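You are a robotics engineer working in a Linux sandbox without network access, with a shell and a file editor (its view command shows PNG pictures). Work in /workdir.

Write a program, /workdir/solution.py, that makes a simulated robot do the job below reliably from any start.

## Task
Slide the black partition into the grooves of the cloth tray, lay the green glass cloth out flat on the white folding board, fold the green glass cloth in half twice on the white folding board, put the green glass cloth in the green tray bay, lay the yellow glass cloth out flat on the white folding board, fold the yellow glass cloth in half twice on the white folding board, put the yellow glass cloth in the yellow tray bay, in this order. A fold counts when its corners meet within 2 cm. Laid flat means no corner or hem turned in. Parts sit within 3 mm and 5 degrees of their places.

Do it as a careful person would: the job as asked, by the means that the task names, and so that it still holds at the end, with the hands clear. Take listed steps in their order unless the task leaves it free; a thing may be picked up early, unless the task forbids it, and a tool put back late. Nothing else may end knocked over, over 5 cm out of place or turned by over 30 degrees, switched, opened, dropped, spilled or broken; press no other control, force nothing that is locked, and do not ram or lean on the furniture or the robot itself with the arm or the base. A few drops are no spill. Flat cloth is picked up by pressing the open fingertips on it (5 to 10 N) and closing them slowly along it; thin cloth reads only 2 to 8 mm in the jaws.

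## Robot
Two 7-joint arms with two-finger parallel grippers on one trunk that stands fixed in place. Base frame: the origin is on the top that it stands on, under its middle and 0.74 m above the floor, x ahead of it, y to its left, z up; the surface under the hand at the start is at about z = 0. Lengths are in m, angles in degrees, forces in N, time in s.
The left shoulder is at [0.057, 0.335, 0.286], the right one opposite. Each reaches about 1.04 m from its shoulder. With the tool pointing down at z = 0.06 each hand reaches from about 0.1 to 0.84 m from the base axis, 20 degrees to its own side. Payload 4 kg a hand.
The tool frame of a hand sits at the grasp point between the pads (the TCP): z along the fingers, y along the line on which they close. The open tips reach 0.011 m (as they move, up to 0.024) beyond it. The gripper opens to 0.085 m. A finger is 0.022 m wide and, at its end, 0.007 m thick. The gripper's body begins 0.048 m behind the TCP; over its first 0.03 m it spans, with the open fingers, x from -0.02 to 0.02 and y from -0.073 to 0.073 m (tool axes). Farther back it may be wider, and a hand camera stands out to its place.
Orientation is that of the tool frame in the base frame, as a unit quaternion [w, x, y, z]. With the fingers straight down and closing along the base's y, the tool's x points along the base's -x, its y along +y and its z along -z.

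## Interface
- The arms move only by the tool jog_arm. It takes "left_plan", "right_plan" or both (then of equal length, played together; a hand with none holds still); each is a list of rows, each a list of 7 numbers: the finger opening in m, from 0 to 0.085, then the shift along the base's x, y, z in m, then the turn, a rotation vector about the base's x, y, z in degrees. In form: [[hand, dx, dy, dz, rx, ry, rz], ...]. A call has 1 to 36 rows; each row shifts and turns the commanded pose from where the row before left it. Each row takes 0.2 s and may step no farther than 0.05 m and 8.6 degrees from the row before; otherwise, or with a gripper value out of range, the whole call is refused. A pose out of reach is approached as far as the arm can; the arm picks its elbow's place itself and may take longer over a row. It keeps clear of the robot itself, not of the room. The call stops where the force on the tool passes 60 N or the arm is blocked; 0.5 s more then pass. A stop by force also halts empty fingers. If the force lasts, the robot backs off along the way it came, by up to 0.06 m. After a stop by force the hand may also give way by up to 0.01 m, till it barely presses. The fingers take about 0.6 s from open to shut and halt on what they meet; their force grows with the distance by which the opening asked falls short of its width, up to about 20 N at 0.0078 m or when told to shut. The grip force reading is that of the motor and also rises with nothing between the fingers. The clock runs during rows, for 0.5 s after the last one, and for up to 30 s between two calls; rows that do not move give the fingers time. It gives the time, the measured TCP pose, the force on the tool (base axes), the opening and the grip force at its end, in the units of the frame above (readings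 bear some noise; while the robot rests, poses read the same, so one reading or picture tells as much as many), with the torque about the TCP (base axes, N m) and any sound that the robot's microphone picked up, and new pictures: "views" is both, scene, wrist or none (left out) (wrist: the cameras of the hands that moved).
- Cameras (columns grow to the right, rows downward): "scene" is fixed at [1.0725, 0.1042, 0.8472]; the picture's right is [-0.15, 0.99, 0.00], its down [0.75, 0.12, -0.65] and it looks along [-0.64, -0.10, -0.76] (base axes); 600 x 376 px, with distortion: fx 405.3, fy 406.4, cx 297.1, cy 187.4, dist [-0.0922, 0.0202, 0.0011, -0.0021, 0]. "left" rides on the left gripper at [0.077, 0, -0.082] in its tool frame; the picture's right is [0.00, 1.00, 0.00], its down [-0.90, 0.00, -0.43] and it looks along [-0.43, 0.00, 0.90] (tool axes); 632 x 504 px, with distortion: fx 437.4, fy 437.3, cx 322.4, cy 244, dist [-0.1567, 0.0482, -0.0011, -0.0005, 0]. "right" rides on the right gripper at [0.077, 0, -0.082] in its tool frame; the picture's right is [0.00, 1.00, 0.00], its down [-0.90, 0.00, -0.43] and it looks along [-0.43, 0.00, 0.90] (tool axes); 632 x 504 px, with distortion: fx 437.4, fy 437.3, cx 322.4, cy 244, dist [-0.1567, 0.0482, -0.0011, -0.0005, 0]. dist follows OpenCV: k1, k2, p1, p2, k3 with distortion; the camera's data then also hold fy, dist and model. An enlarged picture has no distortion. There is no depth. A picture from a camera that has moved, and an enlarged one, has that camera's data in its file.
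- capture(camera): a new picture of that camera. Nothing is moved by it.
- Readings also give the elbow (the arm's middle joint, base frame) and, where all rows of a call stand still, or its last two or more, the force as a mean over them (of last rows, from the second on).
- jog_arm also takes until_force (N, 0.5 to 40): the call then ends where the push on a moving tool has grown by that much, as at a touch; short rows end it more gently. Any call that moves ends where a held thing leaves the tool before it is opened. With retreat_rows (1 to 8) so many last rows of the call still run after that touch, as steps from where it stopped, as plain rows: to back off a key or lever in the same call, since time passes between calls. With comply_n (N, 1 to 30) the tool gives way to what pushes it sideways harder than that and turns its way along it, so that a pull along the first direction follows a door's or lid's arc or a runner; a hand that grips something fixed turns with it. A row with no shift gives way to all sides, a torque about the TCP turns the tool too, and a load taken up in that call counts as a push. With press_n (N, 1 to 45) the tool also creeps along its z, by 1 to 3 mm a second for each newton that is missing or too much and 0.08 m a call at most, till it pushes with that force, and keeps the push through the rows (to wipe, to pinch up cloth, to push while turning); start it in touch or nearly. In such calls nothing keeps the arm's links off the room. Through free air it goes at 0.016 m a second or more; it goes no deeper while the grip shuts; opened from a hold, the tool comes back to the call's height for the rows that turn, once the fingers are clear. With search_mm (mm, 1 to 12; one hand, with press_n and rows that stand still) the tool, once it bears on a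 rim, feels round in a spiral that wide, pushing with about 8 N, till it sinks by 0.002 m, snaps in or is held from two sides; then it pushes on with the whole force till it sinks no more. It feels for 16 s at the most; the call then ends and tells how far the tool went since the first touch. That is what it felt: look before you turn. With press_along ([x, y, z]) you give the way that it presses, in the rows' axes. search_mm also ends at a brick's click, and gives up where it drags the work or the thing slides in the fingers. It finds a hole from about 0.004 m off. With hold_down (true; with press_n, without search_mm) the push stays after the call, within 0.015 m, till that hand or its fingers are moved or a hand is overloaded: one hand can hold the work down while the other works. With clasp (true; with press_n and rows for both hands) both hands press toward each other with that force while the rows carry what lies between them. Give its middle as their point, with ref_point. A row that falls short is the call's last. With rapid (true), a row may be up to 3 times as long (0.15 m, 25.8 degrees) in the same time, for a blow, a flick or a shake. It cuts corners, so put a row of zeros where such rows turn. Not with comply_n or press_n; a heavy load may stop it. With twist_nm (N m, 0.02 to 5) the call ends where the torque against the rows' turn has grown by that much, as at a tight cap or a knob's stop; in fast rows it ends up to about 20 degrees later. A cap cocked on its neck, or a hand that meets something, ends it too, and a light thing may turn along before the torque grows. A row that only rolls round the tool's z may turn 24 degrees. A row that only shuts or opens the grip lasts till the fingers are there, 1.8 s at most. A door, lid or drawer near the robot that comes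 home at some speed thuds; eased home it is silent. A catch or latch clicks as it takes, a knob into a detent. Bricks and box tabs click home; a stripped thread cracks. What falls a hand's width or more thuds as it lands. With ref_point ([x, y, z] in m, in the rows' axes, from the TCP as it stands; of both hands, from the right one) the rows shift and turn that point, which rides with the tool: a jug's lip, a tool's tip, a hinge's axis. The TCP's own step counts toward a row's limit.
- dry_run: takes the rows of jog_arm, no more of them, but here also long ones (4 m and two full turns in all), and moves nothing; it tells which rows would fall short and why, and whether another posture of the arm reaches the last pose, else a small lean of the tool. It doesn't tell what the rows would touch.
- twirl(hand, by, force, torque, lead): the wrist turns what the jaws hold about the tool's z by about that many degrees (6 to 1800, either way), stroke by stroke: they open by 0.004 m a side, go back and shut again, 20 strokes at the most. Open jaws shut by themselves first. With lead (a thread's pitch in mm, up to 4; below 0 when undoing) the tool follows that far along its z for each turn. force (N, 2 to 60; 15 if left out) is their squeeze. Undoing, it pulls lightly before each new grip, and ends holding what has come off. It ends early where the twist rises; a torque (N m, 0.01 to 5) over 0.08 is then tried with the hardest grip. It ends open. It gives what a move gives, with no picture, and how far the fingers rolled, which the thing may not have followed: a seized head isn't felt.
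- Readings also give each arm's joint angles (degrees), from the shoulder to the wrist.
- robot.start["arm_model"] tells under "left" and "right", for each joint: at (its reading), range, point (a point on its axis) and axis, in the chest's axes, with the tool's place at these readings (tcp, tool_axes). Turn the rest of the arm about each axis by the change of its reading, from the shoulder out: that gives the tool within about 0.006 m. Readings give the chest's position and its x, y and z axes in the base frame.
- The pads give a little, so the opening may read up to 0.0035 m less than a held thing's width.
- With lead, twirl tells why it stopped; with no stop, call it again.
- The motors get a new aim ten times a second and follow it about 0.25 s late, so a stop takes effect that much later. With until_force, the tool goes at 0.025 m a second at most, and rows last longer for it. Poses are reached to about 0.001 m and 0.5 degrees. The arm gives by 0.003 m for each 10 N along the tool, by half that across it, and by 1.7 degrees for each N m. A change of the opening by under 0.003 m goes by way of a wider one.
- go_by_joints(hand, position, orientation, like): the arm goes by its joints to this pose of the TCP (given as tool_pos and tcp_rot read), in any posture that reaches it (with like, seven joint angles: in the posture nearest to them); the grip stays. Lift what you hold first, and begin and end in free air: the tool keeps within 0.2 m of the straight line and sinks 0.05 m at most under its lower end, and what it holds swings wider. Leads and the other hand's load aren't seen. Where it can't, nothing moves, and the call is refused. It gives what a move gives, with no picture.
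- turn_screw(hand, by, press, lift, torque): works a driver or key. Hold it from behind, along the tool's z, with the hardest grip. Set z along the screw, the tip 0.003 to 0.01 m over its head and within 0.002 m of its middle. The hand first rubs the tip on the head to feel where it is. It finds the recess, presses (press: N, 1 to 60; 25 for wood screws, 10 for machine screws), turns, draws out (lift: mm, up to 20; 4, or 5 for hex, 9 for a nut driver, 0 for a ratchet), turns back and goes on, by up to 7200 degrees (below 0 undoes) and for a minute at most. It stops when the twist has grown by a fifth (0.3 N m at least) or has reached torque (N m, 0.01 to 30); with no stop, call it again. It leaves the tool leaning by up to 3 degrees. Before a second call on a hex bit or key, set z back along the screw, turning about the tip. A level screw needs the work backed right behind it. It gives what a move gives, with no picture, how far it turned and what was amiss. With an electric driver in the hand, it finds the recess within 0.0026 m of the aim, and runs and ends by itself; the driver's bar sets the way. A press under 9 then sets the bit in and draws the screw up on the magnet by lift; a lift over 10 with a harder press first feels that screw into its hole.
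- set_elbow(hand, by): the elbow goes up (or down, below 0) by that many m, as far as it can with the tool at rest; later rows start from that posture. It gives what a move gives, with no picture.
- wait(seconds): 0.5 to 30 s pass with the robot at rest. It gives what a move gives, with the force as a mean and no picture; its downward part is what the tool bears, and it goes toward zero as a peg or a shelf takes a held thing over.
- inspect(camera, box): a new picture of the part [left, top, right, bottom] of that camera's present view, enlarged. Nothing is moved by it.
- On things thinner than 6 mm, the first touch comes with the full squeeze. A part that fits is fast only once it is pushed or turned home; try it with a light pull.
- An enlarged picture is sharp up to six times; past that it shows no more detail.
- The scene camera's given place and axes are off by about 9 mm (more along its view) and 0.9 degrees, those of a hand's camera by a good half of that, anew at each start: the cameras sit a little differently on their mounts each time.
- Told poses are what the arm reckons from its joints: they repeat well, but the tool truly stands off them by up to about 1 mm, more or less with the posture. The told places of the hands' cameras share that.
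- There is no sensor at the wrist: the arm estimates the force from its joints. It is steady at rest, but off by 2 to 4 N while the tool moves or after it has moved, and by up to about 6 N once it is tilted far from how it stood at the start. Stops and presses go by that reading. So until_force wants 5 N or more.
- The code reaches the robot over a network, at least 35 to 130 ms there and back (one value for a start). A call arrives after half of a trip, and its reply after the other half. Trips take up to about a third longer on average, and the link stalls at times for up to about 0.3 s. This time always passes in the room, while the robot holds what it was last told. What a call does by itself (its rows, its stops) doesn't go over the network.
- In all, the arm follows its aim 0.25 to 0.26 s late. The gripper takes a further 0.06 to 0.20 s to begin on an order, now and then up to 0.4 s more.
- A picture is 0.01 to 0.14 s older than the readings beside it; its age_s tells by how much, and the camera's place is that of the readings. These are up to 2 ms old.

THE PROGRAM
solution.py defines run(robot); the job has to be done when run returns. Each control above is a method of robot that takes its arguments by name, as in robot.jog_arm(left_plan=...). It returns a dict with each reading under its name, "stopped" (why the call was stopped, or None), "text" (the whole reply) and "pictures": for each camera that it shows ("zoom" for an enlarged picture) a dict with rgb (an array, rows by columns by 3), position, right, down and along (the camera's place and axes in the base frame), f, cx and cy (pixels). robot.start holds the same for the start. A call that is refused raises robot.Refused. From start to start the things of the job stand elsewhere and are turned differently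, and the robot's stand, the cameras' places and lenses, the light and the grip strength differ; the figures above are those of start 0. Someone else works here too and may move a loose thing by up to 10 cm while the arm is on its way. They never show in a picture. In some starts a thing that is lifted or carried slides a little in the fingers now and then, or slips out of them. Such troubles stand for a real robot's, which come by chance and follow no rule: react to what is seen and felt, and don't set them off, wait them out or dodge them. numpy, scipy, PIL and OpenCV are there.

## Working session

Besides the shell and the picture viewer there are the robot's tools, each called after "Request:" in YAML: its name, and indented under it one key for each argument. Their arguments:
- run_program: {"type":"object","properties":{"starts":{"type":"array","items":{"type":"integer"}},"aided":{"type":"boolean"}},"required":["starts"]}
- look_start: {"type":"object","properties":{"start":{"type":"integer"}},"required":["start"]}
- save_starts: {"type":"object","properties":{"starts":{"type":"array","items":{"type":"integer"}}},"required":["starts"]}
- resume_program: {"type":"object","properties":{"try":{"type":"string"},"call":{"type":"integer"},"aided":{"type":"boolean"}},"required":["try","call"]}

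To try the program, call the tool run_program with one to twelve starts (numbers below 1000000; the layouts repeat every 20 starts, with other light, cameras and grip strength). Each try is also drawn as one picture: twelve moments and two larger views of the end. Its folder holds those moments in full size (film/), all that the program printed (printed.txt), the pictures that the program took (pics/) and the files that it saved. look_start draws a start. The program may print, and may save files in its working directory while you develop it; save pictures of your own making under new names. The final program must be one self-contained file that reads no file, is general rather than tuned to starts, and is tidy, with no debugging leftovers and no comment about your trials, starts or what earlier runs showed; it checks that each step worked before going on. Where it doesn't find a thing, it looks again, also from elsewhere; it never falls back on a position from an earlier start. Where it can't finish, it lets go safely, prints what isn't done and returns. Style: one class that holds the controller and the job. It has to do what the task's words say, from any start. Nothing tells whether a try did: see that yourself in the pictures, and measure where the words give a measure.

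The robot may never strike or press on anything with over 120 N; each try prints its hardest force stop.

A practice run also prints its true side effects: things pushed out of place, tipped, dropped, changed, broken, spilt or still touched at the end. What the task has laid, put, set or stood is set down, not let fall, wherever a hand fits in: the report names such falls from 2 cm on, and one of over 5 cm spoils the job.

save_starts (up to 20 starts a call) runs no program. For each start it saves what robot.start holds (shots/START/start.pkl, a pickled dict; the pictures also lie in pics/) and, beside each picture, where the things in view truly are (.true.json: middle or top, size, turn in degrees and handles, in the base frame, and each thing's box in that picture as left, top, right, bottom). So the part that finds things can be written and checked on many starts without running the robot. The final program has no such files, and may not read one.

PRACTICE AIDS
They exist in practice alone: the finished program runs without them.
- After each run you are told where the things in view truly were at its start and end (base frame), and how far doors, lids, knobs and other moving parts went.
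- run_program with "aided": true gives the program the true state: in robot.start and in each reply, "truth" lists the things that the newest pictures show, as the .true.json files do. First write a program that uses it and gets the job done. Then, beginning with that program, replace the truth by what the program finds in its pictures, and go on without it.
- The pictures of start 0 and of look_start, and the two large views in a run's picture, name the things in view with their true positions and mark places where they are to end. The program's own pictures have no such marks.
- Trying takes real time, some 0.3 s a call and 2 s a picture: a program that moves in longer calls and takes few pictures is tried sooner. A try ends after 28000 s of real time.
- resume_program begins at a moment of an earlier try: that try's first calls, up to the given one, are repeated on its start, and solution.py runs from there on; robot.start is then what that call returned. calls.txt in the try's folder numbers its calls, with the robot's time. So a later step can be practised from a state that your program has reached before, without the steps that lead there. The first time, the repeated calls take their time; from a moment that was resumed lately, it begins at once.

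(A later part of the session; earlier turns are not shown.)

```bash
cd /workdir; python3 -c "
import json,pickle,numpy as np
np.set_printoptions(precision=3,suppress=True,linewidth=200)
for nm in ('green glass','yellow glass'):
  for s in range(20):
    t=json.load(open(f'shots/{s}/pics/000_scene.true.json'))['things']
    for x in t:
        if nm in x['name']:
            c=np.array(x['centre']);o=np.array(x['own_corners']);o[:,:2]-=c[:2]
            print(s,nm[0],c[:2],o.ravel())
"; cat shots/0/pics/000_left.true.json
```

```text
0 g [ 0.607 -0.248] [-0.009 -0.021  0.001  0.108  0.004  0.001 -0.008  0.002  0.003 -0.014  0.014  0.003]
1 g [ 0.609 -0.178] [-0.006 -0.022  0.001  0.106  0.02   0.001 -0.008  0.002  0.003 -0.016  0.012  0.003]
2 g [ 0.601 -0.212] [-0.002 -0.022  0.001  0.102  0.038  0.001 -0.008  0.     0.003 -0.017  0.009  0.003]
3 g [ 0.593 -0.241] [-0.012 -0.019  0.001  0.107 -0.009  0.001 -0.008  0.004  0.003 -0.013  0.016  0.003]
4 g [ 0.584 -0.223] [-0.006 -0.022  0.001  0.107  0.018  0.001 -0.008  0.001  0.003 -0.016  0.012  0.003]
5 g [ 0.482 -0.175] [-0.004 -0.023  0.001  0.105  0.026  0.001 -0.008  0.     0.003 -0.016  0.01   0.003]
6 g [ 0.576 -0.194] [-0.009 -0.021  0.001  0.108  0.     0.001 -0.007  0.002  0.003 -0.013  0.014  0.003]
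7 g [ 0.607 -0.227] [-0.005 -0.022  0.001  0.105  0.023  0.001 -0.008  0.001  0.003 -0.017  0.011  0.003]
8 g [ 0.581 -0.248] [-0.009 -0.021  0.001  0.107  0.008  0.001 -0.008  0.002  0.003 -0.015  0.013  0.003]
9 g [ 0.536 -0.244] [-0.005 -0.022  0.001  0.105  0.024  0.001 -0.008  0.001  0.003 -0.017  0.011  0.003]
10 g [ 0.563 -0.243] [-0.006 -0.022  0.001  0.107  0.018  0.001 -0.007  0.001  0.003 -0.015  0.012  0.003]
11 g [ 0.604 -0.205] [-0.005 -0.022  0.001  0.105  0.025  0.001 -0.009  0.001  0.003 -0.017  0.011  0.003]
12 g [ 0.614 -0.227] [-0.009 -0.021  0.001  0.108  0.006  0.001 -0.008  0.003  0.003 -0.015  0.014  0.003]
13 g [ 0.617 -0.251] [-0.007 -0.021  0.001  0.107  0.014  0.001 -0.008  0.002  0.003 -0.016  0.013  0.003]
14 g [ 0.588 -0.19 ] [-0.009 -0.021  0.001  0.108  0.003  0.001 -0.008  0.003  0.003 -0.014  0.014  0.003]
15 g [ 0.563 -0.236] [-0.007 -0.022  0.001  0.107  0.014  0.001 -0.008  0.002  0.003 -0.016  0.013  0.003]
16 g [ 0.497 -0.204] [-0.008 -0.022  0.001  0.108  0.008  0.001 -0.007  0.002  0.003 -0.014  0.013  0.003]
17 g [ 0.48  -0.259] [-0.01  -0.021  0.001  0.108 -0.002  0.001 -0.008  0.003  0.003 -0.014  0.014  0.003]
18 g [ 0.604 -0.222] [-0.007 -0.022  0.001  0.107  0.015  0.001 -0.008  0.002  0.003 -0.016  0.012  0.003]
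19 g [ 0.546 -0.236] [-0.004 -0.022  0.001  0.104  0.029  0.001 -0.008  0.001  0.004 -0.017  0.011  0.003]
0 y [ 0.311 -0.198] [-0.076  0.046  0.003  0.043  0.059  0.001 -0.086 -0.021  0.001 -0.081  0.063  0.001]
1 y [ 0.338 -0.277] [-0.08   0.038  0.003  0.037  0.063  0.001 -0.083 -0.03   0.001 -0.086  0.055  0.001]
2 y [ 0.342 -0.263] [-0.089  0.005  0.003  0.011  0.073  0.001 -0.066 -0.059  0.001 -0.101  0.018  0.001]
3 y [ 0.347 -0.16 ] [-0.08   0.038  0.003  0.038  0.063  0.001 -0.084 -0.03   0.001 -0.086  0.055  0.001]
4 y [ 0.319 -0.218] [-0.087  0.012  0.003  0.017  0.07   0.001 -0.07  -0.053  0.001 -0.098  0.026  0.001]
5 y [ 0.215 -0.154] [-0.089  0.007  0.003  0.011  0.073  0.001 -0.067 -0.057  0.001 -0.101  0.02   0.001]
6 y [ 0.321 -0.201] [-0.082  0.033  0.003  0.033  0.066  0.001 -0.081 -0.035  0.001 -0.09   0.049  0.001]
7 y [ 0.359 -0.165] [-0.079  0.04   0.003  0.038  0.06   0.001 -0.084 -0.028  0.001 -0.085  0.057  0.001]
8 y [ 0.372 -0.216] [-0.081  0.035  0.003  0.035  0.064  0.001 -0.082 -0.032  0.001 -0.088  0.052  0.001]
9 y [ 0.285 -0.174] [-0.082  0.035  0.003  0.035  0.067  0.001 -0.082 -0.033  0.001 -0.089  0.051  0.001]
10 y [ 0.297 -0.211] [-0.085  0.023  0.003  0.025  0.069  0.001 -0.076 -0.044  0.001 -0.095  0.038  0.001]
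11 y [ 0.33 -0.2 ] [-0.072  0.052  0.003  0.048  0.056  0.001 -0.088 -0.014  0.001 -0.075  0.07   0.001]
12 y [ 0.35  -0.163] [-0.072  0.052  0.003  0.048  0.055  0.001 -0.087 -0.014  0.001 -0.076  0.07   0.001]
13 y [ 0.359 -0.28 ] [-0.08   0.037  0.003  0.036  0.063  0.001 -0.083 -0.031  0.001 -0.087  0.054  0.001]
14 y [ 0.328 -0.196] [-0.086  0.018  0.003  0.021  0.069  0.001 -0.073 -0.049  0.001 -0.097  0.032  0.001]
15 y [ 0.372 -0.217] [-0.081  0.036  0.003  0.035  0.065  0.001 -0.082 -0.032  0.001 -0.088  0.053  0.001]
16 y [ 0.239 -0.128] [-0.08   0.038  0.003  0.038  0.062  0.001 -0.084 -0.03   0.001 -0.086  0.055  0.001]
17 y [ 0.272 -0.217] [-0.081  0.036  0.003  0.035  0.065  0.001 -0.082 -0.031  0.001 -0.088  0.053  0.001]
18 y [ 0.323 -0.232] [-0.083  0.032  0.003  0.032  0.066  0.001 -0.08  -0.036  0.001 -0.091  0.048  0.001]
19 y [ 0.279 -0.24 ] [-0.089  0.008  0.003  0.013  0.072  0.001 -0.068 -0.057  0.001 -0.101  0.021  0.001]
{"time_s": 0.0, "things": [{"name": "partition", "centre": [0.32, 0.13, 0.03], "size": [0.19, 0.003, 0.06], "yaw": 90.0, "tilt": 0, "foot_top_z": [0.0, 0.06]}, {"name": "green glass cloth", "centre": [0.607, -0.248, 0.016], "corners": [[0.526, -0.239, 0.001], [0.597, -0.372, 0.004], [0.715, -0.244, 0.001], [0.619, -0.149, 0.002]], "top_z": 0.058, "own_corners": [[0.598, -0.269, 0.001], [0.715, -0.244, 0.001], [0.599, -0.246, 0.003], [0.593, -0.234, 0.003]], "lies_open": 0.36}, {"name": "white folding board", "top": [0.535, 0.105, 0.005], "size": [0.356, 0.346], "yaw": 90.0}, {"name": "green tray bay", "top": [0.614, 0.415, 0.004], "size": [0.188, 0.182], "yaw": 90.0}, {"name": "yellow glass cloth", "centre": [0.311, -0.198, 0.014], "corners": [[0.23, -0.135, 0.001], [0.24, -0.27, 0.009], [0.328, -0.278, 0.018], [0.407, -0.156, 0.023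]], "top_z": 0.053, "own_corners": [[0.235, -0.152, 0.003], [0.354, -0.139, 0.001], [0.225, -0.219, 0.001], [0.23, -0.135, 0.001]], "lies_open": 0.29}, {"name": "yellow tray bay", "top": [0.426, 0.415, 0.004], "size": [0.188, 0.182], "yaw": 90.0}, {"name": "cloth tray", "centre": [0.52, 0.415, 0.018], "size": [0.2, 0.38, 0.036], "yaw": 90.0, "tilt": 0, "foot_top_z": [0.0, 0.036], "box": [382, -34, 656, 407]}]}
```

Request:
look_start:
  start: 25

```text
clock: 0.0
left_tool_pos: [0.3782, 0.2614, 0.3383]
left_tcp_rot: [0.001, 0.0, 1.0, 0.0]
left_ft_force: [0.0, 0.0, 0.0]
left_torque: [0.0, 0.0, 0.0]
left_opening: 0.0852
left_finger_force: 0.0
left_joint angles: [-52.3, 31.1, -100.0, 96.9, 30.6, 89.1, 130.2]
left_elbow: [0.179, 0.5047, 0.649]
right_tool_pos: [0.4527, -0.0804, 0.2974]
right_tcp_rot: [0.0, 0.0, 1.0, 0.0]
right_ft_force: [0.0, 0.0, 0.0]
right_torque: [0.0, 0.0, 0.0]
right_opening: 0.0852
right_finger_force: 0.1
right_joint angles: [19.8, 23.5, -19.1, 79.9, 7.7, 77.8, 141.0]
right_elbow: [0.2179, -0.279, 0.6732]
chest position: [0.0001, -0.0002, 0.286]
chest axes: [[1.0, 0.0, 0.0], [0.0, 1.0, 0.0], [0.0, 0.0, 1.0]]
pictures: runs/002_start25/pics/000_scene.png, runs/002_start25/pics/000_right.png, runs/002_start25/pics/000_left.png
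```

```bash
mkdir -p /workdir/dev && cd /workdir && cat > dev/base.py <<'EOF'
import time, pickle
import numpy as np, cv2
from scipy.spatial.transform import Rotation as Rot

DOWN = Rot.from_quat([0, 1, 0, 0])
def down(yaw=0.0, pitch=0.0, roll=0.0):
    """fingers down; yaw about base z; pitch about the tool's y (closing line)"""
    return Rot.from_euler('z', yaw, degrees=True) * Rot.from_euler('y', pitch, degrees=True) * Rot.from_euler('x', roll, degrees=True) * DOWN

class Base:
    def __init__(s, robot):
        s.r = robot; s.last = robot.start
        s.grip = {h: min(0.085, max(0.0, robot.start[h + '_opening'])) for h in ('left', 'right')}
        for h in s.grip:
            if s.grip[h] < 0.012: s.grip[h] = 0.0
        s.t0 = time.time(); s.n = 0
    def pos(s, h): return np.array(s.last[h + '_tool_pos'], float)
    def rot(s, h):
        w, x, y, z = s.last[h + '_tcp_rot']; return Rot.from_quat([x, y, z, w])
    def force(s, h): return np.array(s.last[h + '_ft_force'], float)
    def log(s, *a): print('[%.0fs t=%.1f]' % (time.time() - s.t0, s.last['clock']), *a, flush=True)
    def state(s, h):
        s.log(h, s.pos(h), 'F', s.force(h), 'open', s.last[h + '_opening'], 'gf', s.last[h + '_finger_force'], 'stopped', s.last['stopped'])
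    def jog(s, plans, **kw):
        n = len(next(iter(plans.values())))
        for i in range(0, n, 36):
            s.last = s.r.jog_arm(**{h + '_plan': [list(map(float, r)) for r in p[i:i + 36]] for h, p in plans.items()}, **kw)
            if s.last['stopped']: break
        return s.last
    def path(s, ways, step=0.04, turn=8.0, still=0, **kw):
        """ways: {hand: [(pos, rot, grip), ...]}"""
        cur = {h: (s.pos(h), s.rot(h)) for h in ways}
        plans = {h: [] for h in ways}
        for k in range(len(next(iter(ways.values())))):
            seg = {}; n = 1
            for h in ways:
                p, r, g = (list(ways[h][k]) + [None, None])[:3]
                p = cur[h][0] if p is None else np.array(p, float); r = cur[h][1] if r is None else r
                if g is not None: s.grip[h] = g
                d = p - cur[h][0]; w = (r * cur[h][1].inv()).as_rotvec(degrees=True)
                n = max(n, int(np.ceil(np.linalg.norm(d) / step)), int(np.ceil(np.linalg.norm(w) / turn)))
                seg[h] = (d, w); cur[h] = (p, r)
            for h in ways: plans[h] += [[s.grip[h], *(seg[h][0] / n), *(seg[h][1] / n)]] * n
        for h in ways: plans[h] += [[s.grip[h], 0, 0, 0, 0, 0, 0]] * still
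        return s.jog(plans, **kw)
    def go(s, h, p=None, r=None, g=None, **kw): return s.path({h: [(p, r, g)]}, **kw)
    def hand(s, h, g, n=3, **kw):
        s.grip[h] = g; return s.jog({h: [[g, 0, 0, 0, 0, 0, 0]] * n}, **kw)
    def pic(s, cam, name=None):
        r = s.r.capture(camera=cam); p = r['pictures'][cam]
        if 'truth' in r: s.truth = r['truth']
        if name: pickle.dump((p, r.get('truth'), {k: v for k, v in s.last.items() if k not in ('pictures', 'truth')}), open(name + '.pkl', 'wb'))
        return p
    def thing(s, name, src=None):
        t = (src or s.last).get('truth') or s.truth
        if isinstance(t, dict): t = t['things']
        for x in t:
            if x['name'].startswith(name): return x
EOF
cat > dev/e1.py <<'EOF'
def run(robot):
    s = Base(robot)
    print(robot.start['truth'])
    s.truth = robot.start['truth']
    g = s.thing('green glass'); y = s.thing('yellow glass')
    s.path({'left': [((0.50, 0.415, 0.15), down(0))], 'right': [((g['centre'][0]-0.03, g['centre'][1], 0.12), down(0))]})
    s.state('left'); s.state('right')
    print(s.last.keys()); print(s.last['text'])
    s.pic('left'); s.log('pic'); s.pic('right'); s.log('pic')
    s.path({'left': [((0.53, 0.33, 0.07), down(0))], 'right': [((y['centre'][0]-0.03, y['centre'][1], 0.12), down(0))]})
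    s.pic('left'); s.pic('right'); s.log('pic')
    s.path({'left': [((0.32, 0.13, 0.12), down(0))], 'right': [((g['centre'][0], g['centre'][1], 0.12), down(0))]})
    s.pic('left')
    c = np.array(g['own_corners'][1]); 
    s.path({'left': [((0.40, 0.3, 0.3), down(0))], 'right': [((c[0]-0.015, c[1], 0.04), down(0), 0.05)]})
    s.state('right')
    s.go('right', (c[0]-0.015, c[1], 0.0), until_force=6)
    s.state('right'); print(s.last['text'])
    s.pic('right')
    s.hand('right', 0.0, 6, press_n=7); s.state('right'); print(s.last['text'])
    s.pic('right')
    s.go('right', (0.55, -0.2, 0.45)); s.state('right')
    s.pic('right'); s.pic('scene'); print(s.truth)
    s.log('end')
EOF
cat dev/base.py dev/e1.py > solution.py
```

```text
(no output)
```

Request:
run_program:
  starts: [0]
  aided: true

```text
start 0: the program ran to its end; ended at 18 s after 16 calls; force stops 0; side effects: cloth green is still touched; picture: runs/003_start0/film.png
truly, at the start (base frame, m): partition middle [0.32, 0.13, 0.03], turned 90.0 degrees; green glass cloth middle [0.607, -0.248, 0.016], its own corners [[0.598, -0.269, 0.001], [0.715, -0.244, 0.001], [0.599, -0.246, 0.003], [0.593, -0.234, 0.003]], 36% lying open; white folding board top [0.535, 0.105, 0.005], turned 90.0 degrees; green tray bay top [0.614, 0.415, 0.004], turned 90.0 degrees; yellow glass cloth middle [0.311, -0.198, 0.014], its own corners [[0.235, -0.152, 0.003], [0.354, -0.139, 0.001], [0.225, -0.219, 0.001], [0.23, -0.135, 0.001]], 29% lying open; yellow tray bay top [0.426, 0.415, 0.004], turned 90.0 degrees; cloth tray middle [0.52, 0.415, 0.018], turned 90.0 degrees
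truly, at the end (base frame, m): partition middle [0.32, 0.13, 0.03], turned 90.0 degrees; green glass cloth middle [0.523, -0.201, 0.265], its own corners [[0.567, -0.251, 0.2], [0.554, -0.217, 0.41], [0.56, -0.224, 0.199], [0.497, -0.178, 0.088]], 21% lying open; white folding board top [0.535, 0.105, 0.005], turned 90.0 degrees; green tray bay top [0.614, 0.415, 0.004], turned 90.0 degrees; yellow glass cloth middle [0.311, -0.198, 0.014], its own corners [[0.235, -0.152, 0.003], [0.354, -0.139, 0.001], [0.225, -0.219, 0.001], [0.23, -0.135, 0.001]], 29% lying open; yellow tray bay top [0.426, 0.415, 0.004], turned 90.0 degrees; cloth tray middle [0.52, 0.415, 0.018], turned 90.0 degrees
]
chest axes: [[1.0, 0.0, 0.0], [0.0, 1.0, 0.0], [0.0, 0.0, 1.0]]
stopped in row 2 (right hand): the force on the tool changed by as much as was asked; the commanded pose now lies on the row's line, as far along as the tool got
[38s t=14.9] right [ 0.7005 -0.2435  0.0257] F [-3.4  1.1  6.1] open 0.0021 gf 19.5 stopped None
clock: 14.9
left_tool_pos: [0.4009, 0.2995, 0.2994]
left_tcp_rot: [-0.002, 0.001, 1.0, -0.003]
left_ft_force: [2.0, -0.4, -0.3]
left_mean force: [2.01, -0.55, -0.42]
left_torque: [0.06, 0.29, -0.05]
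left_opening: 0.0852
left_finger_force: 0.1
left_joint angles: [-53.3, 19.4, -75.8, 100.2, 19.1, 75.7, 153.5]
left_elbow: [0.132, 0.4439, 0.6848]
right_tool_pos: [0.7005, -0.2435, 0.0257]
right_tcp_rot: [0.002, -0.001, 1.0, 0.002]
right_ft_force: [-3.4, 1.1, 6.1]
right_mean force: [-3.87, 1.09, 7.1]
right_torque: [-0.02, -0.05, -0.11]
right_opening: 0.0021
right_finger_force: 19.5
right_joint angles: [-3.9, 65.0, -29.5, 56.6, 29.5, 64.5, 157.0]
right_elbow: [0.4389, -0.3618, 0.4661]
right joints allow a turn about the tool's z of: [360.0, -20.0]
chest position: [0.0, 0.0001, 0.2859]
chest axes: [[1.0, 0.0, 0.0002], [0.0, 1.0, -0.0001], [-0.0002, 0.0001, 1.0]]
[53s t=18.1] right [ 0.5492 -0.2014  0.4452] F [ 0.3 -1.1 -2.3] open 0.0021 gf 20.0 stopped None
[{'name': 'partition', 'centre': [0.32, 0.13, 0.03], 'size': [0.19, 0.003, 0.06], 'yaw': 90.0, 'tilt': 0, 'foot_top_z': [0.0, 0.06]}, {'name': 'green glass cloth', 'centre': [0.522, -0.2, 0.266], 'corners': [[0.451, -0.264, 0.179], [0.511, -0.274, 0.202], [0.589, -0.159, 0.194], [0.547, -0.126, 0.186]], 'top_z': 0.432, 'own_corners': [[0.557, -0.255, 0.2], [0.553, -0.217, 0.41], [0.556, -0.222, 0.198], [0.5, -0.174, 0.088]], 'lies_open': 0.2}, {'name': 'white folding board', 'top': [0.535, 0.105, 0.005], 'size': [0.356, 0.346], 'yaw': 90.0}, {'name': 'green tray bay', 'top': [0.614, 0.415, 0.004], 'size': [0.188, 0.182], 'yaw': 90.0}, {'name': 'yellow glass cloth', 'centre': [0.311, -0.198, 0.014], 'corners': [[0.23, -0.135, 0.001], [0.24, -0.27, 0.009], [0.328, -0.278, 0.018], [0.407, -0.156, 0.023]], 'top_z': 0.053, 'own_corners': [[0.235, -0.152, 0.003], [0.354, -0.139, 0.001], [0.225, -0.219, 0.001], [0.23, -0.135, 0.001]], 'lies_open': 0.29}, {'name': 'yellow tray bay', 'top': [0.426, 0.415, 0.004], 'size': [0.188,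 0.182], 'yaw': 90.0}, {'name': 'cloth tray', 'centre': [0.52, 0.415, 0.018], 'size': [0.2, 0.38, 0.036], 'yaw': 90.0, 'tilt': 0, 'foot_top_z': [0.0, 0.036]}]
[57s t=18.1] end
```

```bash
cd /workdir; ls -R runs/003_start0; cat runs/003_start0/calls.txt; grep '^\[[0-9]' runs/003_start0/printed.txt; grep dict_keys runs/003_start0/printed.txt
cat > dev/mont.py <<'EOF'
import sys, cv2, numpy as np
def mont(files, out, cols=3, w=600):
    ims=[]
    for f in files:
        im=cv2.imread(f) if isinstance(f,str) else f
        h=int(w*0.8); s=min(w/im.shape[1],h/im.shape[0])
        im=cv2.resize(im,None,fx=s,fy=s,interpolation=cv2.INTER_AREA if s<1 else cv2.INTER_CUBIC)
        c=np.zeros((h,w,3),np.uint8); c[:im.shape[0],:im.shape[1]]=im[:h,:w]
        if isinstance(f,str): cv2.putText(c,f.split('/')[-1][:-4],(3,16),0,0.5,(0,0,255),1)
        ims.append(c)
    while len(ims)%cols: ims.append(np.zeros_like(ims[0]))
    cv2.imwrite(out,np.vstack([np.hstack(ims[i:i+cols]) for i in range(0,len(ims),cols)]))
if __name__=='__main__':
    mont(sys.argv[3:],'/workdir/pics/m.png',int(sys.argv[1]),int(sys.argv[2]))
EOF
python3 dev/mont.py 3 600 $(ls runs/003_start0/pics/*.png | grep -v 000_)
```

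```text
runs/003_start0:
calls.txt
film
film.png
pics
printed.txt
solution.py

runs/003_start0/film:
00_0s.png
01_0s.png
02_5s.png
03_5s.png
04_12s.png
05_12s.png
06_18s.png
07_18s.png
08_18s.png
09_18s.png
10_18s.png
11_18s.png

runs/003_start0/pics:
000_left.json
000_left.png
000_right.json
000_right.png
000_scene.json
000_scene.png
002_left.json
002_left.png
003_right.json
003_right.png
005_left.json
005_left.png
006_right.json
006_right.png
009_left.json
009_left.png
013_right.json
013_right.png
015_right.json
015_right.png
018_right.json
018_right.png
019_scene.json
019_scene.png
1 2.2 s jog_arm
2 2.3 s capture
3 2.6 s capture
4 4.9 s jog_arm
5 5.0 s capture
6 5.2 s capture
7 7.6 s jog_arm
8 7.7 s capture
9 9.9 s jog_arm
10 11.7 s jog_arm
11 11.8 s capture
12 14.9 s jog_arm
13 15.0 s capture
14 18.1 s jog_arm
15 18.2 s capture
16 18.3 s capture
[3s t=2.2] left [0.4998 0.4147 0.1499] F [-0.5  1.2  0.3] open 0.0852 gf 0.0 stopped None
[3s t=2.2] right [ 0.577  -0.2486  0.1196] F [-1.6 -0.6  0. ] open 0.0852 gf 0.1 stopped None
[4s t=2.2] pic
[6s t=2.2] pic
[11s t=4.9] pic
[19s t=9.9] right [ 0.6994 -0.243   0.04  ] F [-1.5 -0.5  0.1] open 0.0501 gf 0.0 stopped None
[24s t=11.7] right [ 0.6996 -0.244   0.0226] F [-1.   0.2  1.6] open 0.0504 gf 0.1 stopped stopped in row 2 (right hand): the force on the tool changed by as much as was asked; the commanded pose now lies on the row's line, as far along as the tool got
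[38s t=14.9] right [ 0.7005 -0.2435  0.0257] F [-3.4  1.1  6.1] open 0.0021 gf 19.5 stopped None
[53s t=18.1] right [ 0.5492 -0.2014  0.4452] F [ 0.3 -1.1 -2.3] open 0.0021 gf 20.0 stopped None
[57s t=18.1] end
dict_keys(['stopped', 'text', 'clock', 'left_tool_pos', 'left_tcp_rot', 'left_ft_force', 'left_torque', 'left_opening', 'left_finger_force', 'left_joint angles', 'left_elbow', 'right_tool_pos', 'right_tcp_rot', 'right_ft_force', 'right_torque', 'right_opening', 'right_finger_force', 'right_joint angles', 'right_elbow', "left joints allow a turn about the tool's z of", "right joints allow a turn about the tool's z of", 'chest position', 'chest axes', 'truth', 'pictures'])
```

View /workdir/pics/m.png

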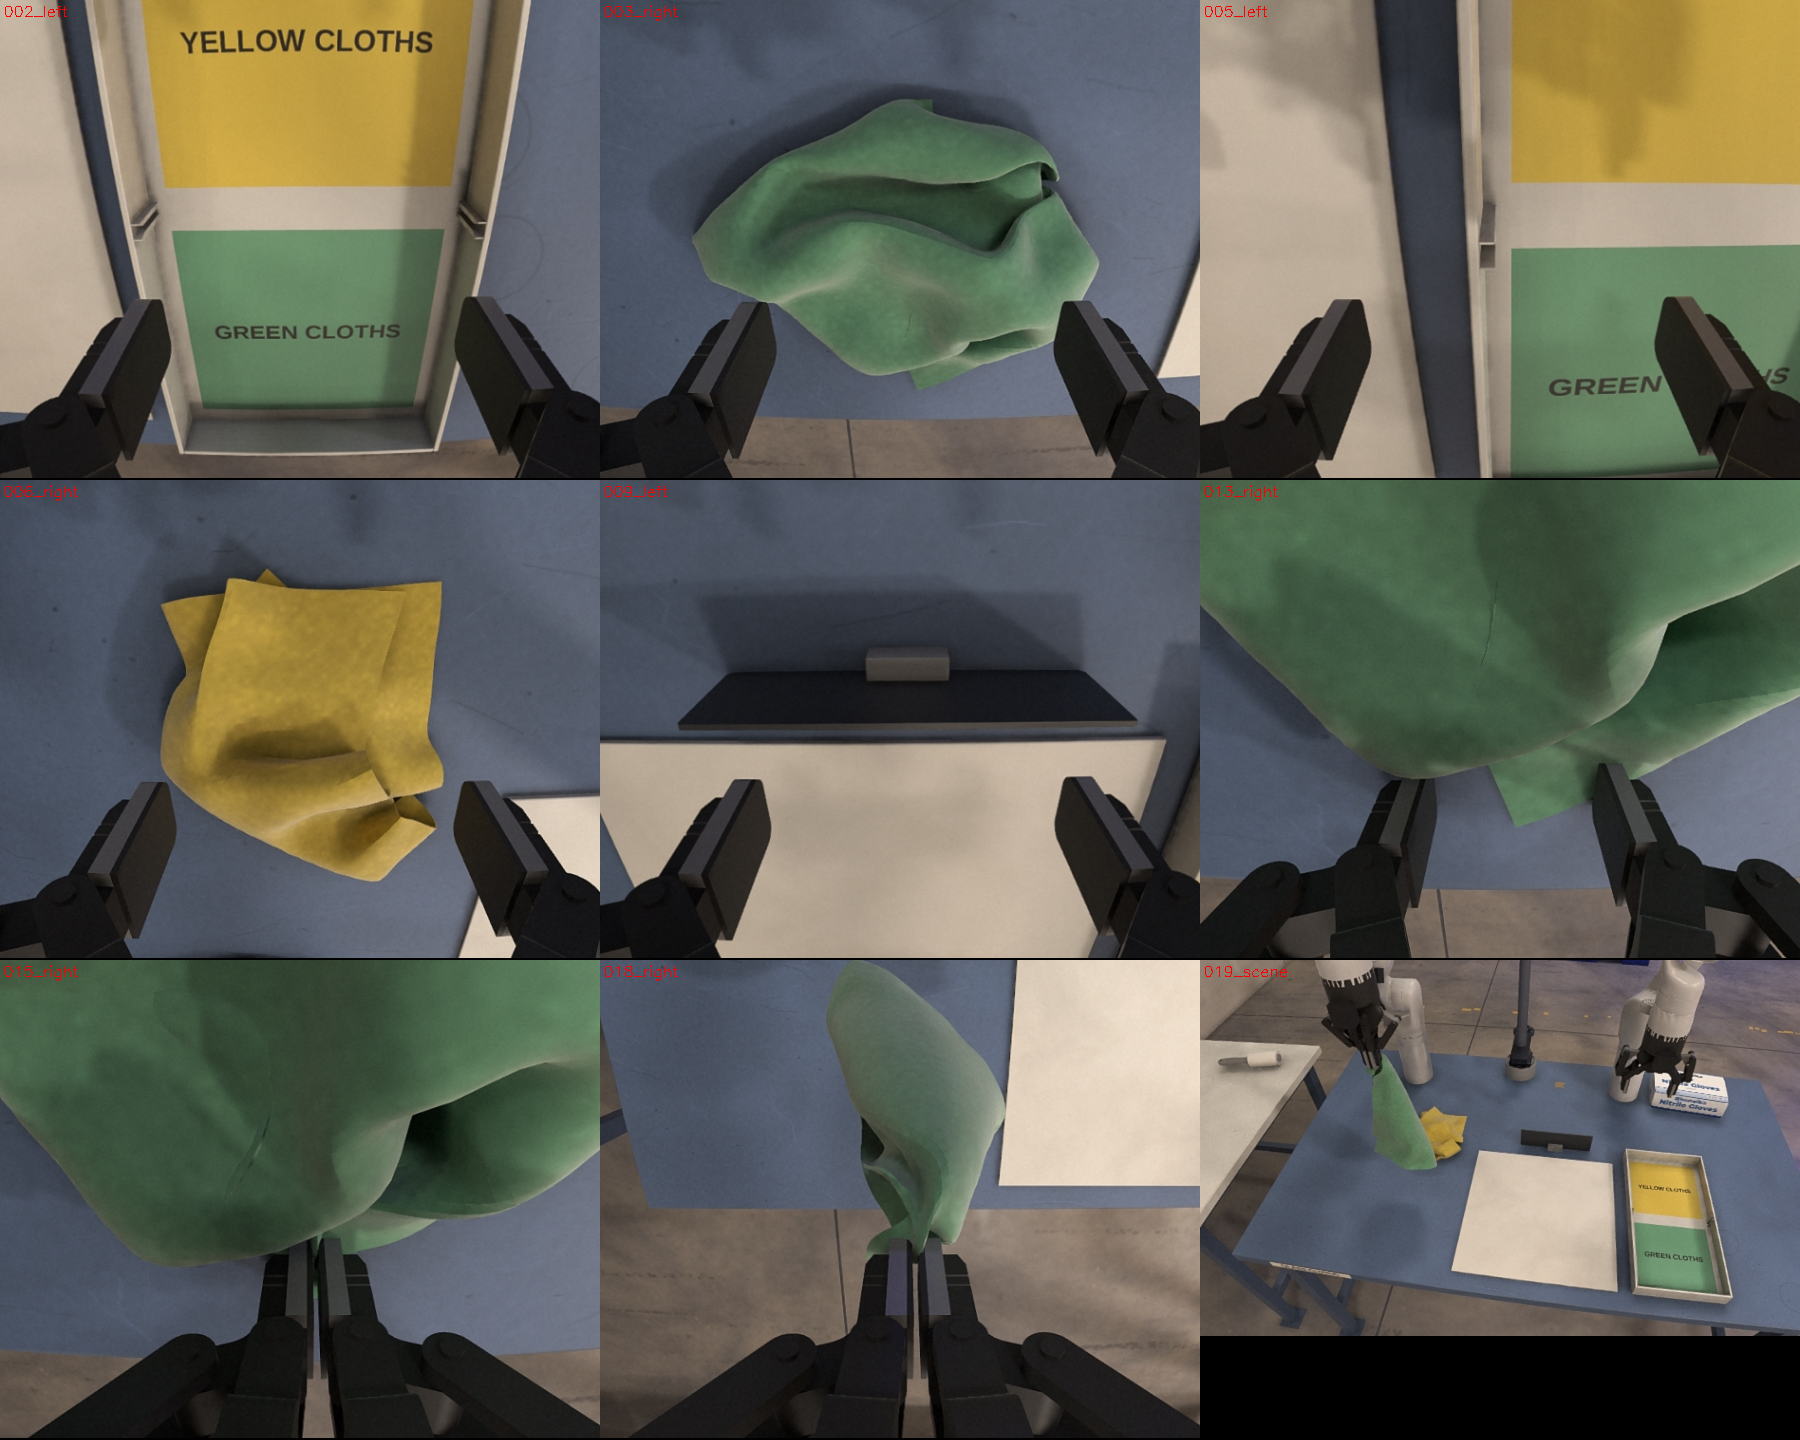

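```bash
cd /workdir && cat >> dev/base.py <<'EOF'
    def view(s, h, x, y, z=0.55, pitch=18, name=None, yaw=0):
        r = down(yaw, pitch)
        s.go(h, np.array([x, y, z]) - r.apply([0.077, 0, -0.082]), r)
        return s.pic(h, name)
    def cloth(s, name):
        t = s.thing(name + ' glass'); c = np.array(t['own_corners'])
        s.log(name, 'corners', c.tolist(), 'open', t['lies_open'], 'top', t['top_z'], 'sides', np.round(np.linalg.norm(c - np.roll(c, -1, 0), axis=1), 3))
        return c
EOF
cat > dev/e2.py <<'EOF'
def run(robot):
    s = Base(robot)
    s.pic('scene'); s.cloth('green')
    # lay by dragging along -y on the board
    s.path({'left': [((0.35, 0.45, 0.35), down(0))], 'right': [((0.53, 0.18, 0.45), down(0))]}, still=4)
    s.pic('scene'); s.cloth('green')
    z = robot.inspect(camera='scene', box=[230, 0, 460, 300])['pictures']['zoom']; print({k: (v if k != 'rgb' else v.shape) for k, v in z.items()})
    s.path({'right': [((0.53, 0.18, 0.33),), ((0.53, -0.10, 0.08),), ((0.53, -0.17, 0.035),)]}, step=0.03)
    s.pic('scene'); s.cloth('green')
    p = s.view('left', 0.53, 0.10, 0.55, name='v1'); s.state('left')
    z = robot.inspect(camera='left', box=[0, 0, 632, 504])['pictures']['zoom']; print({k: (v if k != 'rgb' else v.shape) for k, v in z.items()})
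    s.log('zoom')
    s.cloth('green')
EOF
cat dev/base.py dev/e2.py > solution.py
```

```text
(no output)
```

Request:
resume_program:
  try: "003_start0"
  call: 14
  aided: true

```text
start 0: the program ran to its end; ended at 27 s after 9 calls; force stops 0; side effects: cloth green is still touched; picture: runs/004_start0/film.png
truly, at the start (base frame, m): partition middle [0.32, 0.13, 0.03], turned 90.0 degrees; green glass cloth middle [0.607, -0.248, 0.016], its own corners [[0.598, -0.269, 0.001], [0.715, -0.244, 0.001], [0.599, -0.246, 0.003], [0.593, -0.234, 0.003]], 36% lying open; white folding board top [0.535, 0.105, 0.005], turned 90.0 degrees; green tray bay top [0.614, 0.415, 0.004], turned 90.0 degrees; yellow glass cloth middle [0.311, -0.198, 0.014], its own corners [[0.235, -0.152, 0.003], [0.354, -0.139, 0.001], [0.225, -0.219, 0.001], [0.23, -0.135, 0.001]], 29% lying open; yellow tray bay top [0.426, 0.415, 0.004], turned 90.0 degrees; cloth tray middle [0.52, 0.415, 0.018], turned 90.0 degrees
truly, at the end (base frame, m): partition middle [0.32, 0.13, 0.03], turned 90.0 degrees; green glass cloth middle [0.511, 0.054, 0.214], its own corners [[0.557, 0.018, 0.143], [0.545, 0.034, 0.358], [0.546, 0.056, 0.149], [0.479, 0.075, 0.039]], 20% lying open; white folding board top [0.535, 0.105, 0.005], turned 90.0 degrees; green tray bay top [0.614, 0.415, 0.004], turned 90.0 degrees; yellow glass cloth middle [0.311, -0.198, 0.014], its own corners [[0.235, -0.152, 0.003], [0.354, -0.139, 0.001], [0.225, -0.219, 0.001], [0.23, -0.135, 0.001]], 29% lying open; yellow tray bay top [0.426, 0.415, 0.004], turned 90.0 degrees
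[2s t=18.1] green corners [[0.526, -0.246, 0.2], [0.554, -0.218, 0.41], [0.541, -0.2, 0.197], [0.506, -0.148, 0.092]] open 0.19 top 0.431 sides [0.214 0.214 0.122 0.147]
[12s t=20.7] green corners [[0.556, -0.106, 0.2], [0.547, -0.074, 0.411], [0.549, -0.071, 0.201], [0.475, -0.026, 0.092]] open 0.2 top 0.433 sides [0.214 0.21  0.139 0.157]
{'position': array([1.0725, 0.1042, 0.8472]), 'right': array([-0.1545,  0.988 ,  0.    ]), 'down': array([ 0.7513,  0.1175, -0.6494]), 'along': array([-0.6416, -0.1004, -0.7604]), 'f': 493.8, 'cx': 238.4, 'cy': 236.6, 'age_s': 0.082, 'rgb': (377, 600, 3)}
[22s t=22.7] green corners [[0.541, 0.01, 0.142], [0.539, 0.04, 0.354], [0.538, 0.053, 0.143], [0.482, 0.088, 0.034]] open 0.2 top 0.376 sides [0.214 0.211 0.127 0.146]
[36s t=26.6] left [0.5231 0.1794 0.4122] F [-4.9 10.6 -5.8] open 0.0819 gf 0.1 stopped None
{'position': array([0.464 , 0.1793, 0.5077]), 'right': array([-0.0071,  0.9999, -0.0098]), 'down': array([0.9701, 0.0093, 0.2425]), 'along': array([ 0.2426, -0.0078, -0.9702]), 'f': 386.4, 'cx': 322.3, 'cy': 242.6, 'age_s': 0.087, 'rgb': (504, 632, 3)}
[38s t=26.6] zoom
[38s t=26.6] green corners [[0.56, 0.018, 0.143], [0.545, 0.034, 0.358], [0.545, 0.056, 0.149], [0.477, 0.07, 0.039]] open 0.2 top 0.38 sides [0.216 0.21  0.13  0.143]
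```

```bash
cd /workdir; cat runs/004_start0/calls.txt | tail -10; ls runs/004_start0/pics runs/004_start0; python3 dev/mont.py 3 600 $(ls runs/004_start0/pics/*.png | tail -5) runs/004_start0/film/11*
```

```text
14 18.1 s jog_arm
15 18.2 s capture
16 20.7 s jog_arm
17 20.8 s capture
18 20.9 s inspect
19 22.7 s jog_arm
20 22.8 s capture
21 26.6 s jog_arm
22 26.7 s capture
23 26.9 s inspect
runs/004_start0:
calls.txt
film
film.png
pics
printed.txt
solution.py
v1.pkl

runs/004_start0/pics:
019_scene.json
019_scene.png
021_scene.json
021_scene.png
022_zoom.json
022_zoom.png
024_scene.json
024_scene.png
026_left.json
026_left.png
027_zoom.json
027_zoom.png
```

View /workdir/pics/m.png

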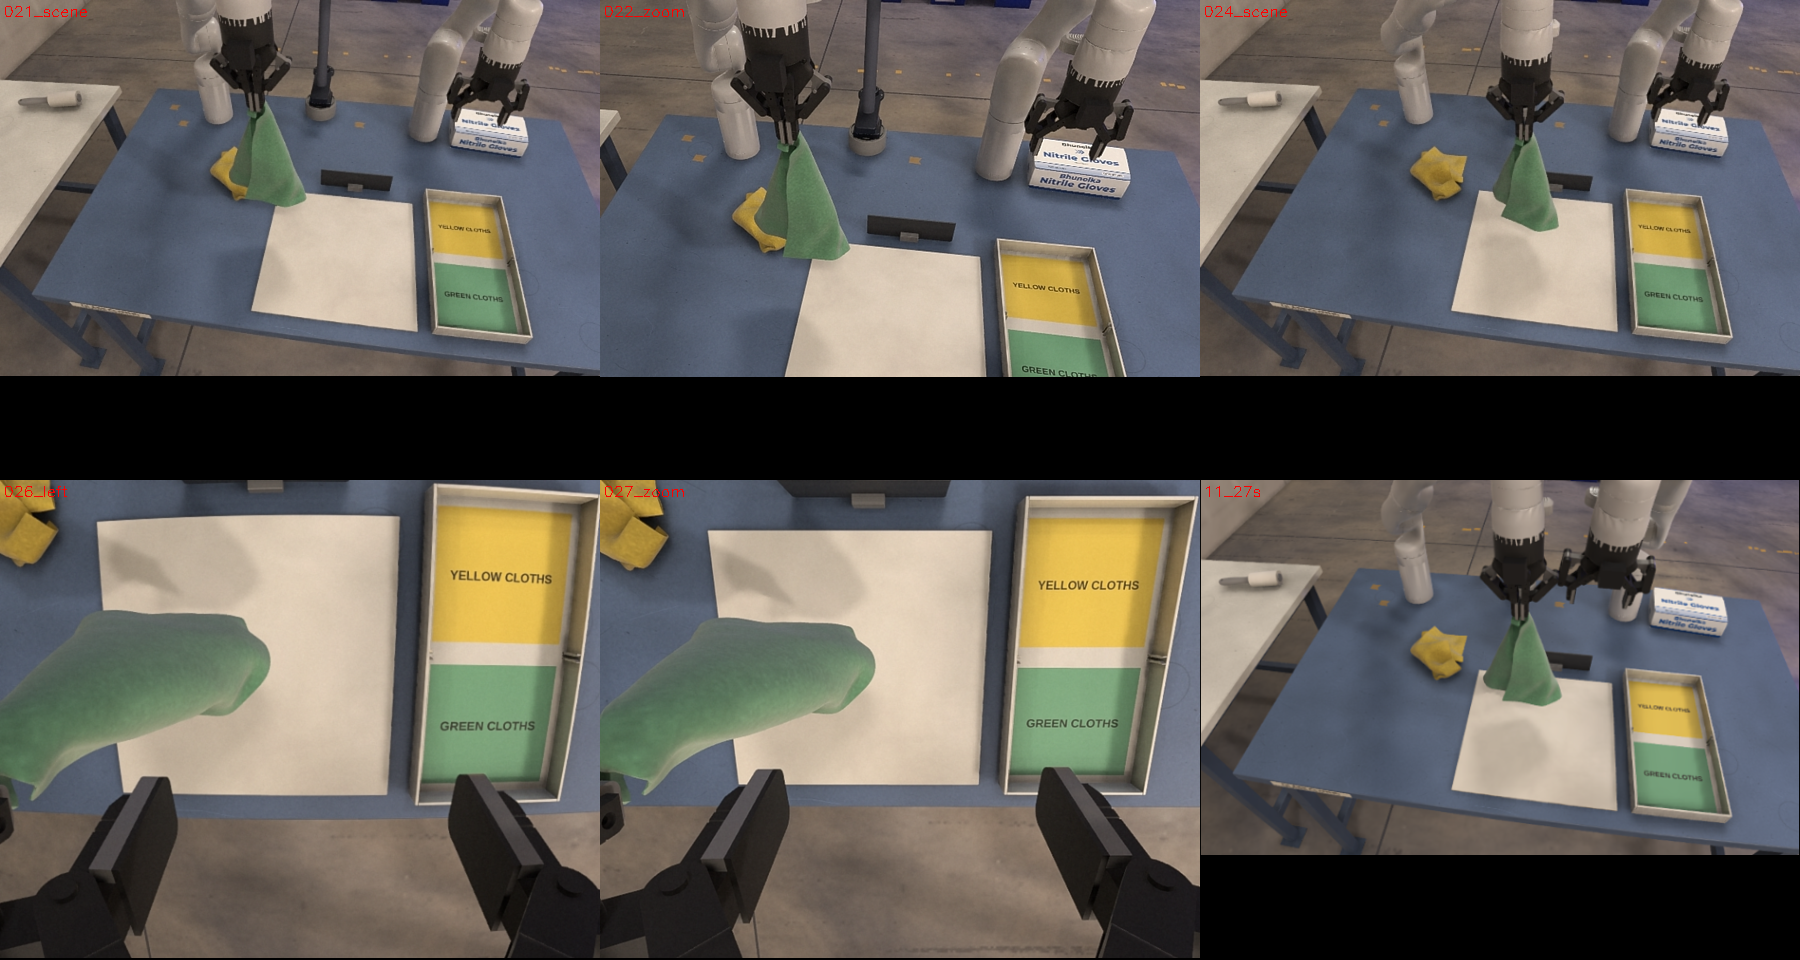

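```bash
cd /workdir && python3 - <<'EOF'
s=open('dev/base.py').read()
s=s.replace("""            if s.last['stopped']: break
""","""            extra = [l for l in s.last['text'].split('\\n') if not l.startswith(('left_', 'right_', 'clock', 'chest', 'left joints', 'right joints'))]
            if extra or s.last['stopped']: s.log('NOTE', s.last['stopped'], extra)
            if s.last['stopped']: break
""")
open('dev/base.py','w').write(s)
EOF
cat > dev/e2.py <<'EOF'
def run(robot):
    s = Base(robot)
    s.path({'left': [((0.35, 0.45, 0.35), down(0))], 'right': [((0.53, 0.18, 0.45), down(0))]}, still=4)
    s.state('right')
    s.go('right', (0.53, 0.18, 0.45), down(0))
    s.state('right')
    print(robot.dry_run(right_plan=[[0, 0, -0.3, -0.3, 0, 0, 0]])['text'])
EOF
cat dev/base.py dev/e2.py > solution.py
```

```text
(no output)
```

Request:
resume_program:
  try: "003_start0"
  call: 14
  aided: true

```text
start 0: the program ran to its end; ended at 22 s after 3 calls; force stops 0; side effects: cloth green is still touched; picture: runs/005_start0/film.png
truly, at the start (base frame, m): partition middle [0.32, 0.13, 0.03], turned 90.0 degrees; green glass cloth middle [0.607, -0.248, 0.016], its own corners [[0.598, -0.269, 0.001], [0.715, -0.244, 0.001], [0.599, -0.246, 0.003], [0.593, -0.234, 0.003]], 36% lying open; white folding board top [0.535, 0.105, 0.005], turned 90.0 degrees; green tray bay top [0.614, 0.415, 0.004], turned 90.0 degrees; yellow glass cloth middle [0.311, -0.198, 0.014], its own corners [[0.235, -0.152, 0.003], [0.354, -0.139, 0.001], [0.225, -0.219, 0.001], [0.23, -0.135, 0.001]], 29% lying open; yellow tray bay top [0.426, 0.415, 0.004], turned 90.0 degrees; cloth tray middle [0.52, 0.415, 0.018], turned 90.0 degrees
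truly, at the end (base frame, m): partition middle [0.32, 0.13, 0.03], turned 90.0 degrees; green glass cloth middle [0.512, -0.041, 0.269], its own corners [[0.561, -0.086, 0.202], [0.545, -0.056, 0.413], [0.55, -0.047, 0.203], [0.481, -0.026, 0.092]], 20% lying open; white folding board top [0.535, 0.105, 0.005], turned 90.0 degrees; green tray bay top [0.614, 0.415, 0.004], turned 90.0 degrees; yellow glass cloth middle [0.311, -0.198, 0.014], its own corners [[0.235, -0.152, 0.003], [0.354, -0.139, 0.001], [0.225, -0.219, 0.001], [0.23, -0.135, 0.001]], 29% lying open; yellow tray bay top [0.426, 0.415, 0.004], turned 90.0 degrees; cloth tray middle [0.52, 0.415, 0.018], turned 90.0 degrees
[8s t=20.6] NOTE None ['right hand out of reach, approached as far as the arm can: row 4 (row 4: joint 6 at its end (1 is at the shoulder); short by 0.011 m and 1.0 degrees)']
[8s t=20.6] right [ 0.5413 -0.0587  0.4465] F [-0.7 -0.2 -0.8] open 0.0021 gf 19.6 stopped None
[12s t=21.8] NOTE None ['right hand out of reach, approached as far as the arm can: row 1 (row 1: joint 6 at its end (1 is at the shoulder); short by 0.021 m and 2.0 degrees)']
[12s t=21.8] right [ 0.54   -0.0403  0.4488] F [-0.4 -1.3 -1.1] open 0.0021 gf 20.0 stopped None
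every row is in reach
```

```bash
cd /workdir && cat > dev/kin.py <<'EOF'
import pickle, numpy as np
from scipy.spatial.transform import Rotation as Rot
d=pickle.load(open('/workdir/shots/0/start.pkl','rb'))
for h in ('left','right'):
    m=d['arm_model'][h]; P=np.array(m['point']); A=np.array(m['axis'])
    print(h,'upper',np.linalg.norm(P[3]-P[1]),'fore',np.linalg.norm(P[5]-P[3]),'hand',np.linalg.norm(np.array(m['tcp'])-P[5]))
EOF
python3 dev/kin.py
cat > dev/e2.py <<'EOF'
def run(robot):
    s = Base(robot)
    s.path({'left': [((0.30, 0.40, 0.35), down(0))], 'right': [((0.50, 0.14, 0.42), down(0, -20, 25))]}, still=4)
    s.pic('scene'); s.cloth('green')
    s.path({'right': [((0.50, 0.14, 0.33),), ((0.50, -0.12, 0.09), down(0)), ((0.50, -0.19, 0.035),)]}, step=0.03)
    s.pic('scene'); s.cloth('green')
    p = s.view('left', 0.38, 0.08, 0.45, pitch=0, name='v1'); s.state('left')
    s.cloth('green')
    s.hand('right', 0.06)
    s.path({'left': [((0.30, 0.40, 0.35), down(0))], 'right': [((0.50, -0.19, 0.15),)]})
    p = s.view('right', 0.38, -0.05, 0.45, pitch=0, name='v2'); s.state('right')
    s.cloth('green')
EOF
cat dev/base.py dev/e2.py > solution.py
```

```text
left upper 0.4208609271481495 fore 0.3144533828725651 hand 0.30950008077543373
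right upper 0.42078532531446483 fore 0.31445311256211156 hand 0.3095000807754338
```

Request:
resume_program:
  try: "003_start0"
  call: 14
  aided: true

```text
start 0: the program ran to its end; ended at 36 s after 10 calls; force stops 0; side effects: none; picture: runs/006_start0/film.png
truly, at the start (base frame, m): partition middle [0.32, 0.13, 0.03], turned 90.0 degrees; green glass cloth middle [0.607, -0.248, 0.016], its own corners [[0.598, -0.269, 0.001], [0.715, -0.244, 0.001], [0.599, -0.246, 0.003], [0.593, -0.234, 0.003]], 36% lying open; white folding board top [0.535, 0.105, 0.005], turned 90.0 degrees; green tray bay top [0.614, 0.415, 0.004], turned 90.0 degrees; yellow glass cloth middle [0.311, -0.198, 0.014], its own corners [[0.235, -0.152, 0.003], [0.354, -0.139, 0.001], [0.225, -0.219, 0.001], [0.23, -0.135, 0.001]], 29% lying open; yellow tray bay top [0.426, 0.415, 0.004], turned 90.0 degrees; cloth tray middle [0.52, 0.415, 0.018], turned 90.0 degrees
truly, at the end (base frame, m): partition middle [0.32, 0.13, 0.03], turned 90.0 degrees; green glass cloth middle [0.451, -0.043, 0.014], its own corners [[0.53, 0.025, 0.016], [0.507, -0.203, 0.001], [0.488, 0.029, 0.023], [0.401, 0.111, 0.006]], 43% lying open; white folding board top [0.535, 0.105, 0.005], turned 90.0 degrees; green tray bay top [0.614, 0.415, 0.004], turned 90.0 degrees; yellow glass cloth middle [0.311, -0.198, 0.014], its own corners [[0.235, -0.152, 0.003], [0.354, -0.139, 0.001], [0.225, -0.219, 0.001], [0.23, -0.135, 0.001]], 29% lying open; yellow tray bay top [0.426, 0.415, 0.004], turned 90.0 degrees; cloth tray middle [0.52, 0.415, 0.018], turned 90.0 degrees; box of nitrile gloves middle [0.07, 0.52, 0.033], turned 85.0 degrees
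[14s t=21.3] green corners [[0.535, 0.179, 0.164], [0.518, 0.143, 0.384], [0.476, 0.202, 0.173], [0.43, 0.156, 0.062]] open 0.2 top 0.405 sides [0.224 0.223 0.129 0.148]
[34s t=25.9] green corners [[0.53, 0.025, 0.014], [0.509, -0.199, 0.001], [0.49, 0.027, 0.026], [0.401, 0.111, 0.006]] open 0.41 top 0.04 sides [0.225 0.228 0.124 0.155]
[47s t=28.7] left [0.4569 0.08   0.3681] F [0.9 0.2 0.2] open 0.0852 gf 0.1 stopped None
[47s t=28.7] green corners [[0.529, 0.025, 0.014], [0.509, -0.199, 0.001], [0.49, 0.027, 0.026], [0.401, 0.111, 0.006]] open 0.41 top 0.04 sides [0.225 0.228 0.124 0.154]
[62s t=35.4] right [ 0.4565 -0.0504  0.3679] F [-0.2 -0.5 -1.2] open 0.0597 gf 0.1 stopped None
[62s t=35.4] green corners [[0.53, 0.025, 0.016], [0.507, -0.203, 0.001], [0.488, 0.029, 0.023], [0.401, 0.111, 0.006]] open 0.43 top 0.04 sides [0.23  0.234 0.121 0.155]
```

```bash
cd /workdir; R=$(ls -d runs/* | tail -1); python3 dev/mont.py 2 640 $(ls $R/pics/*.png | tail -4)
```

```text
(no output)
```

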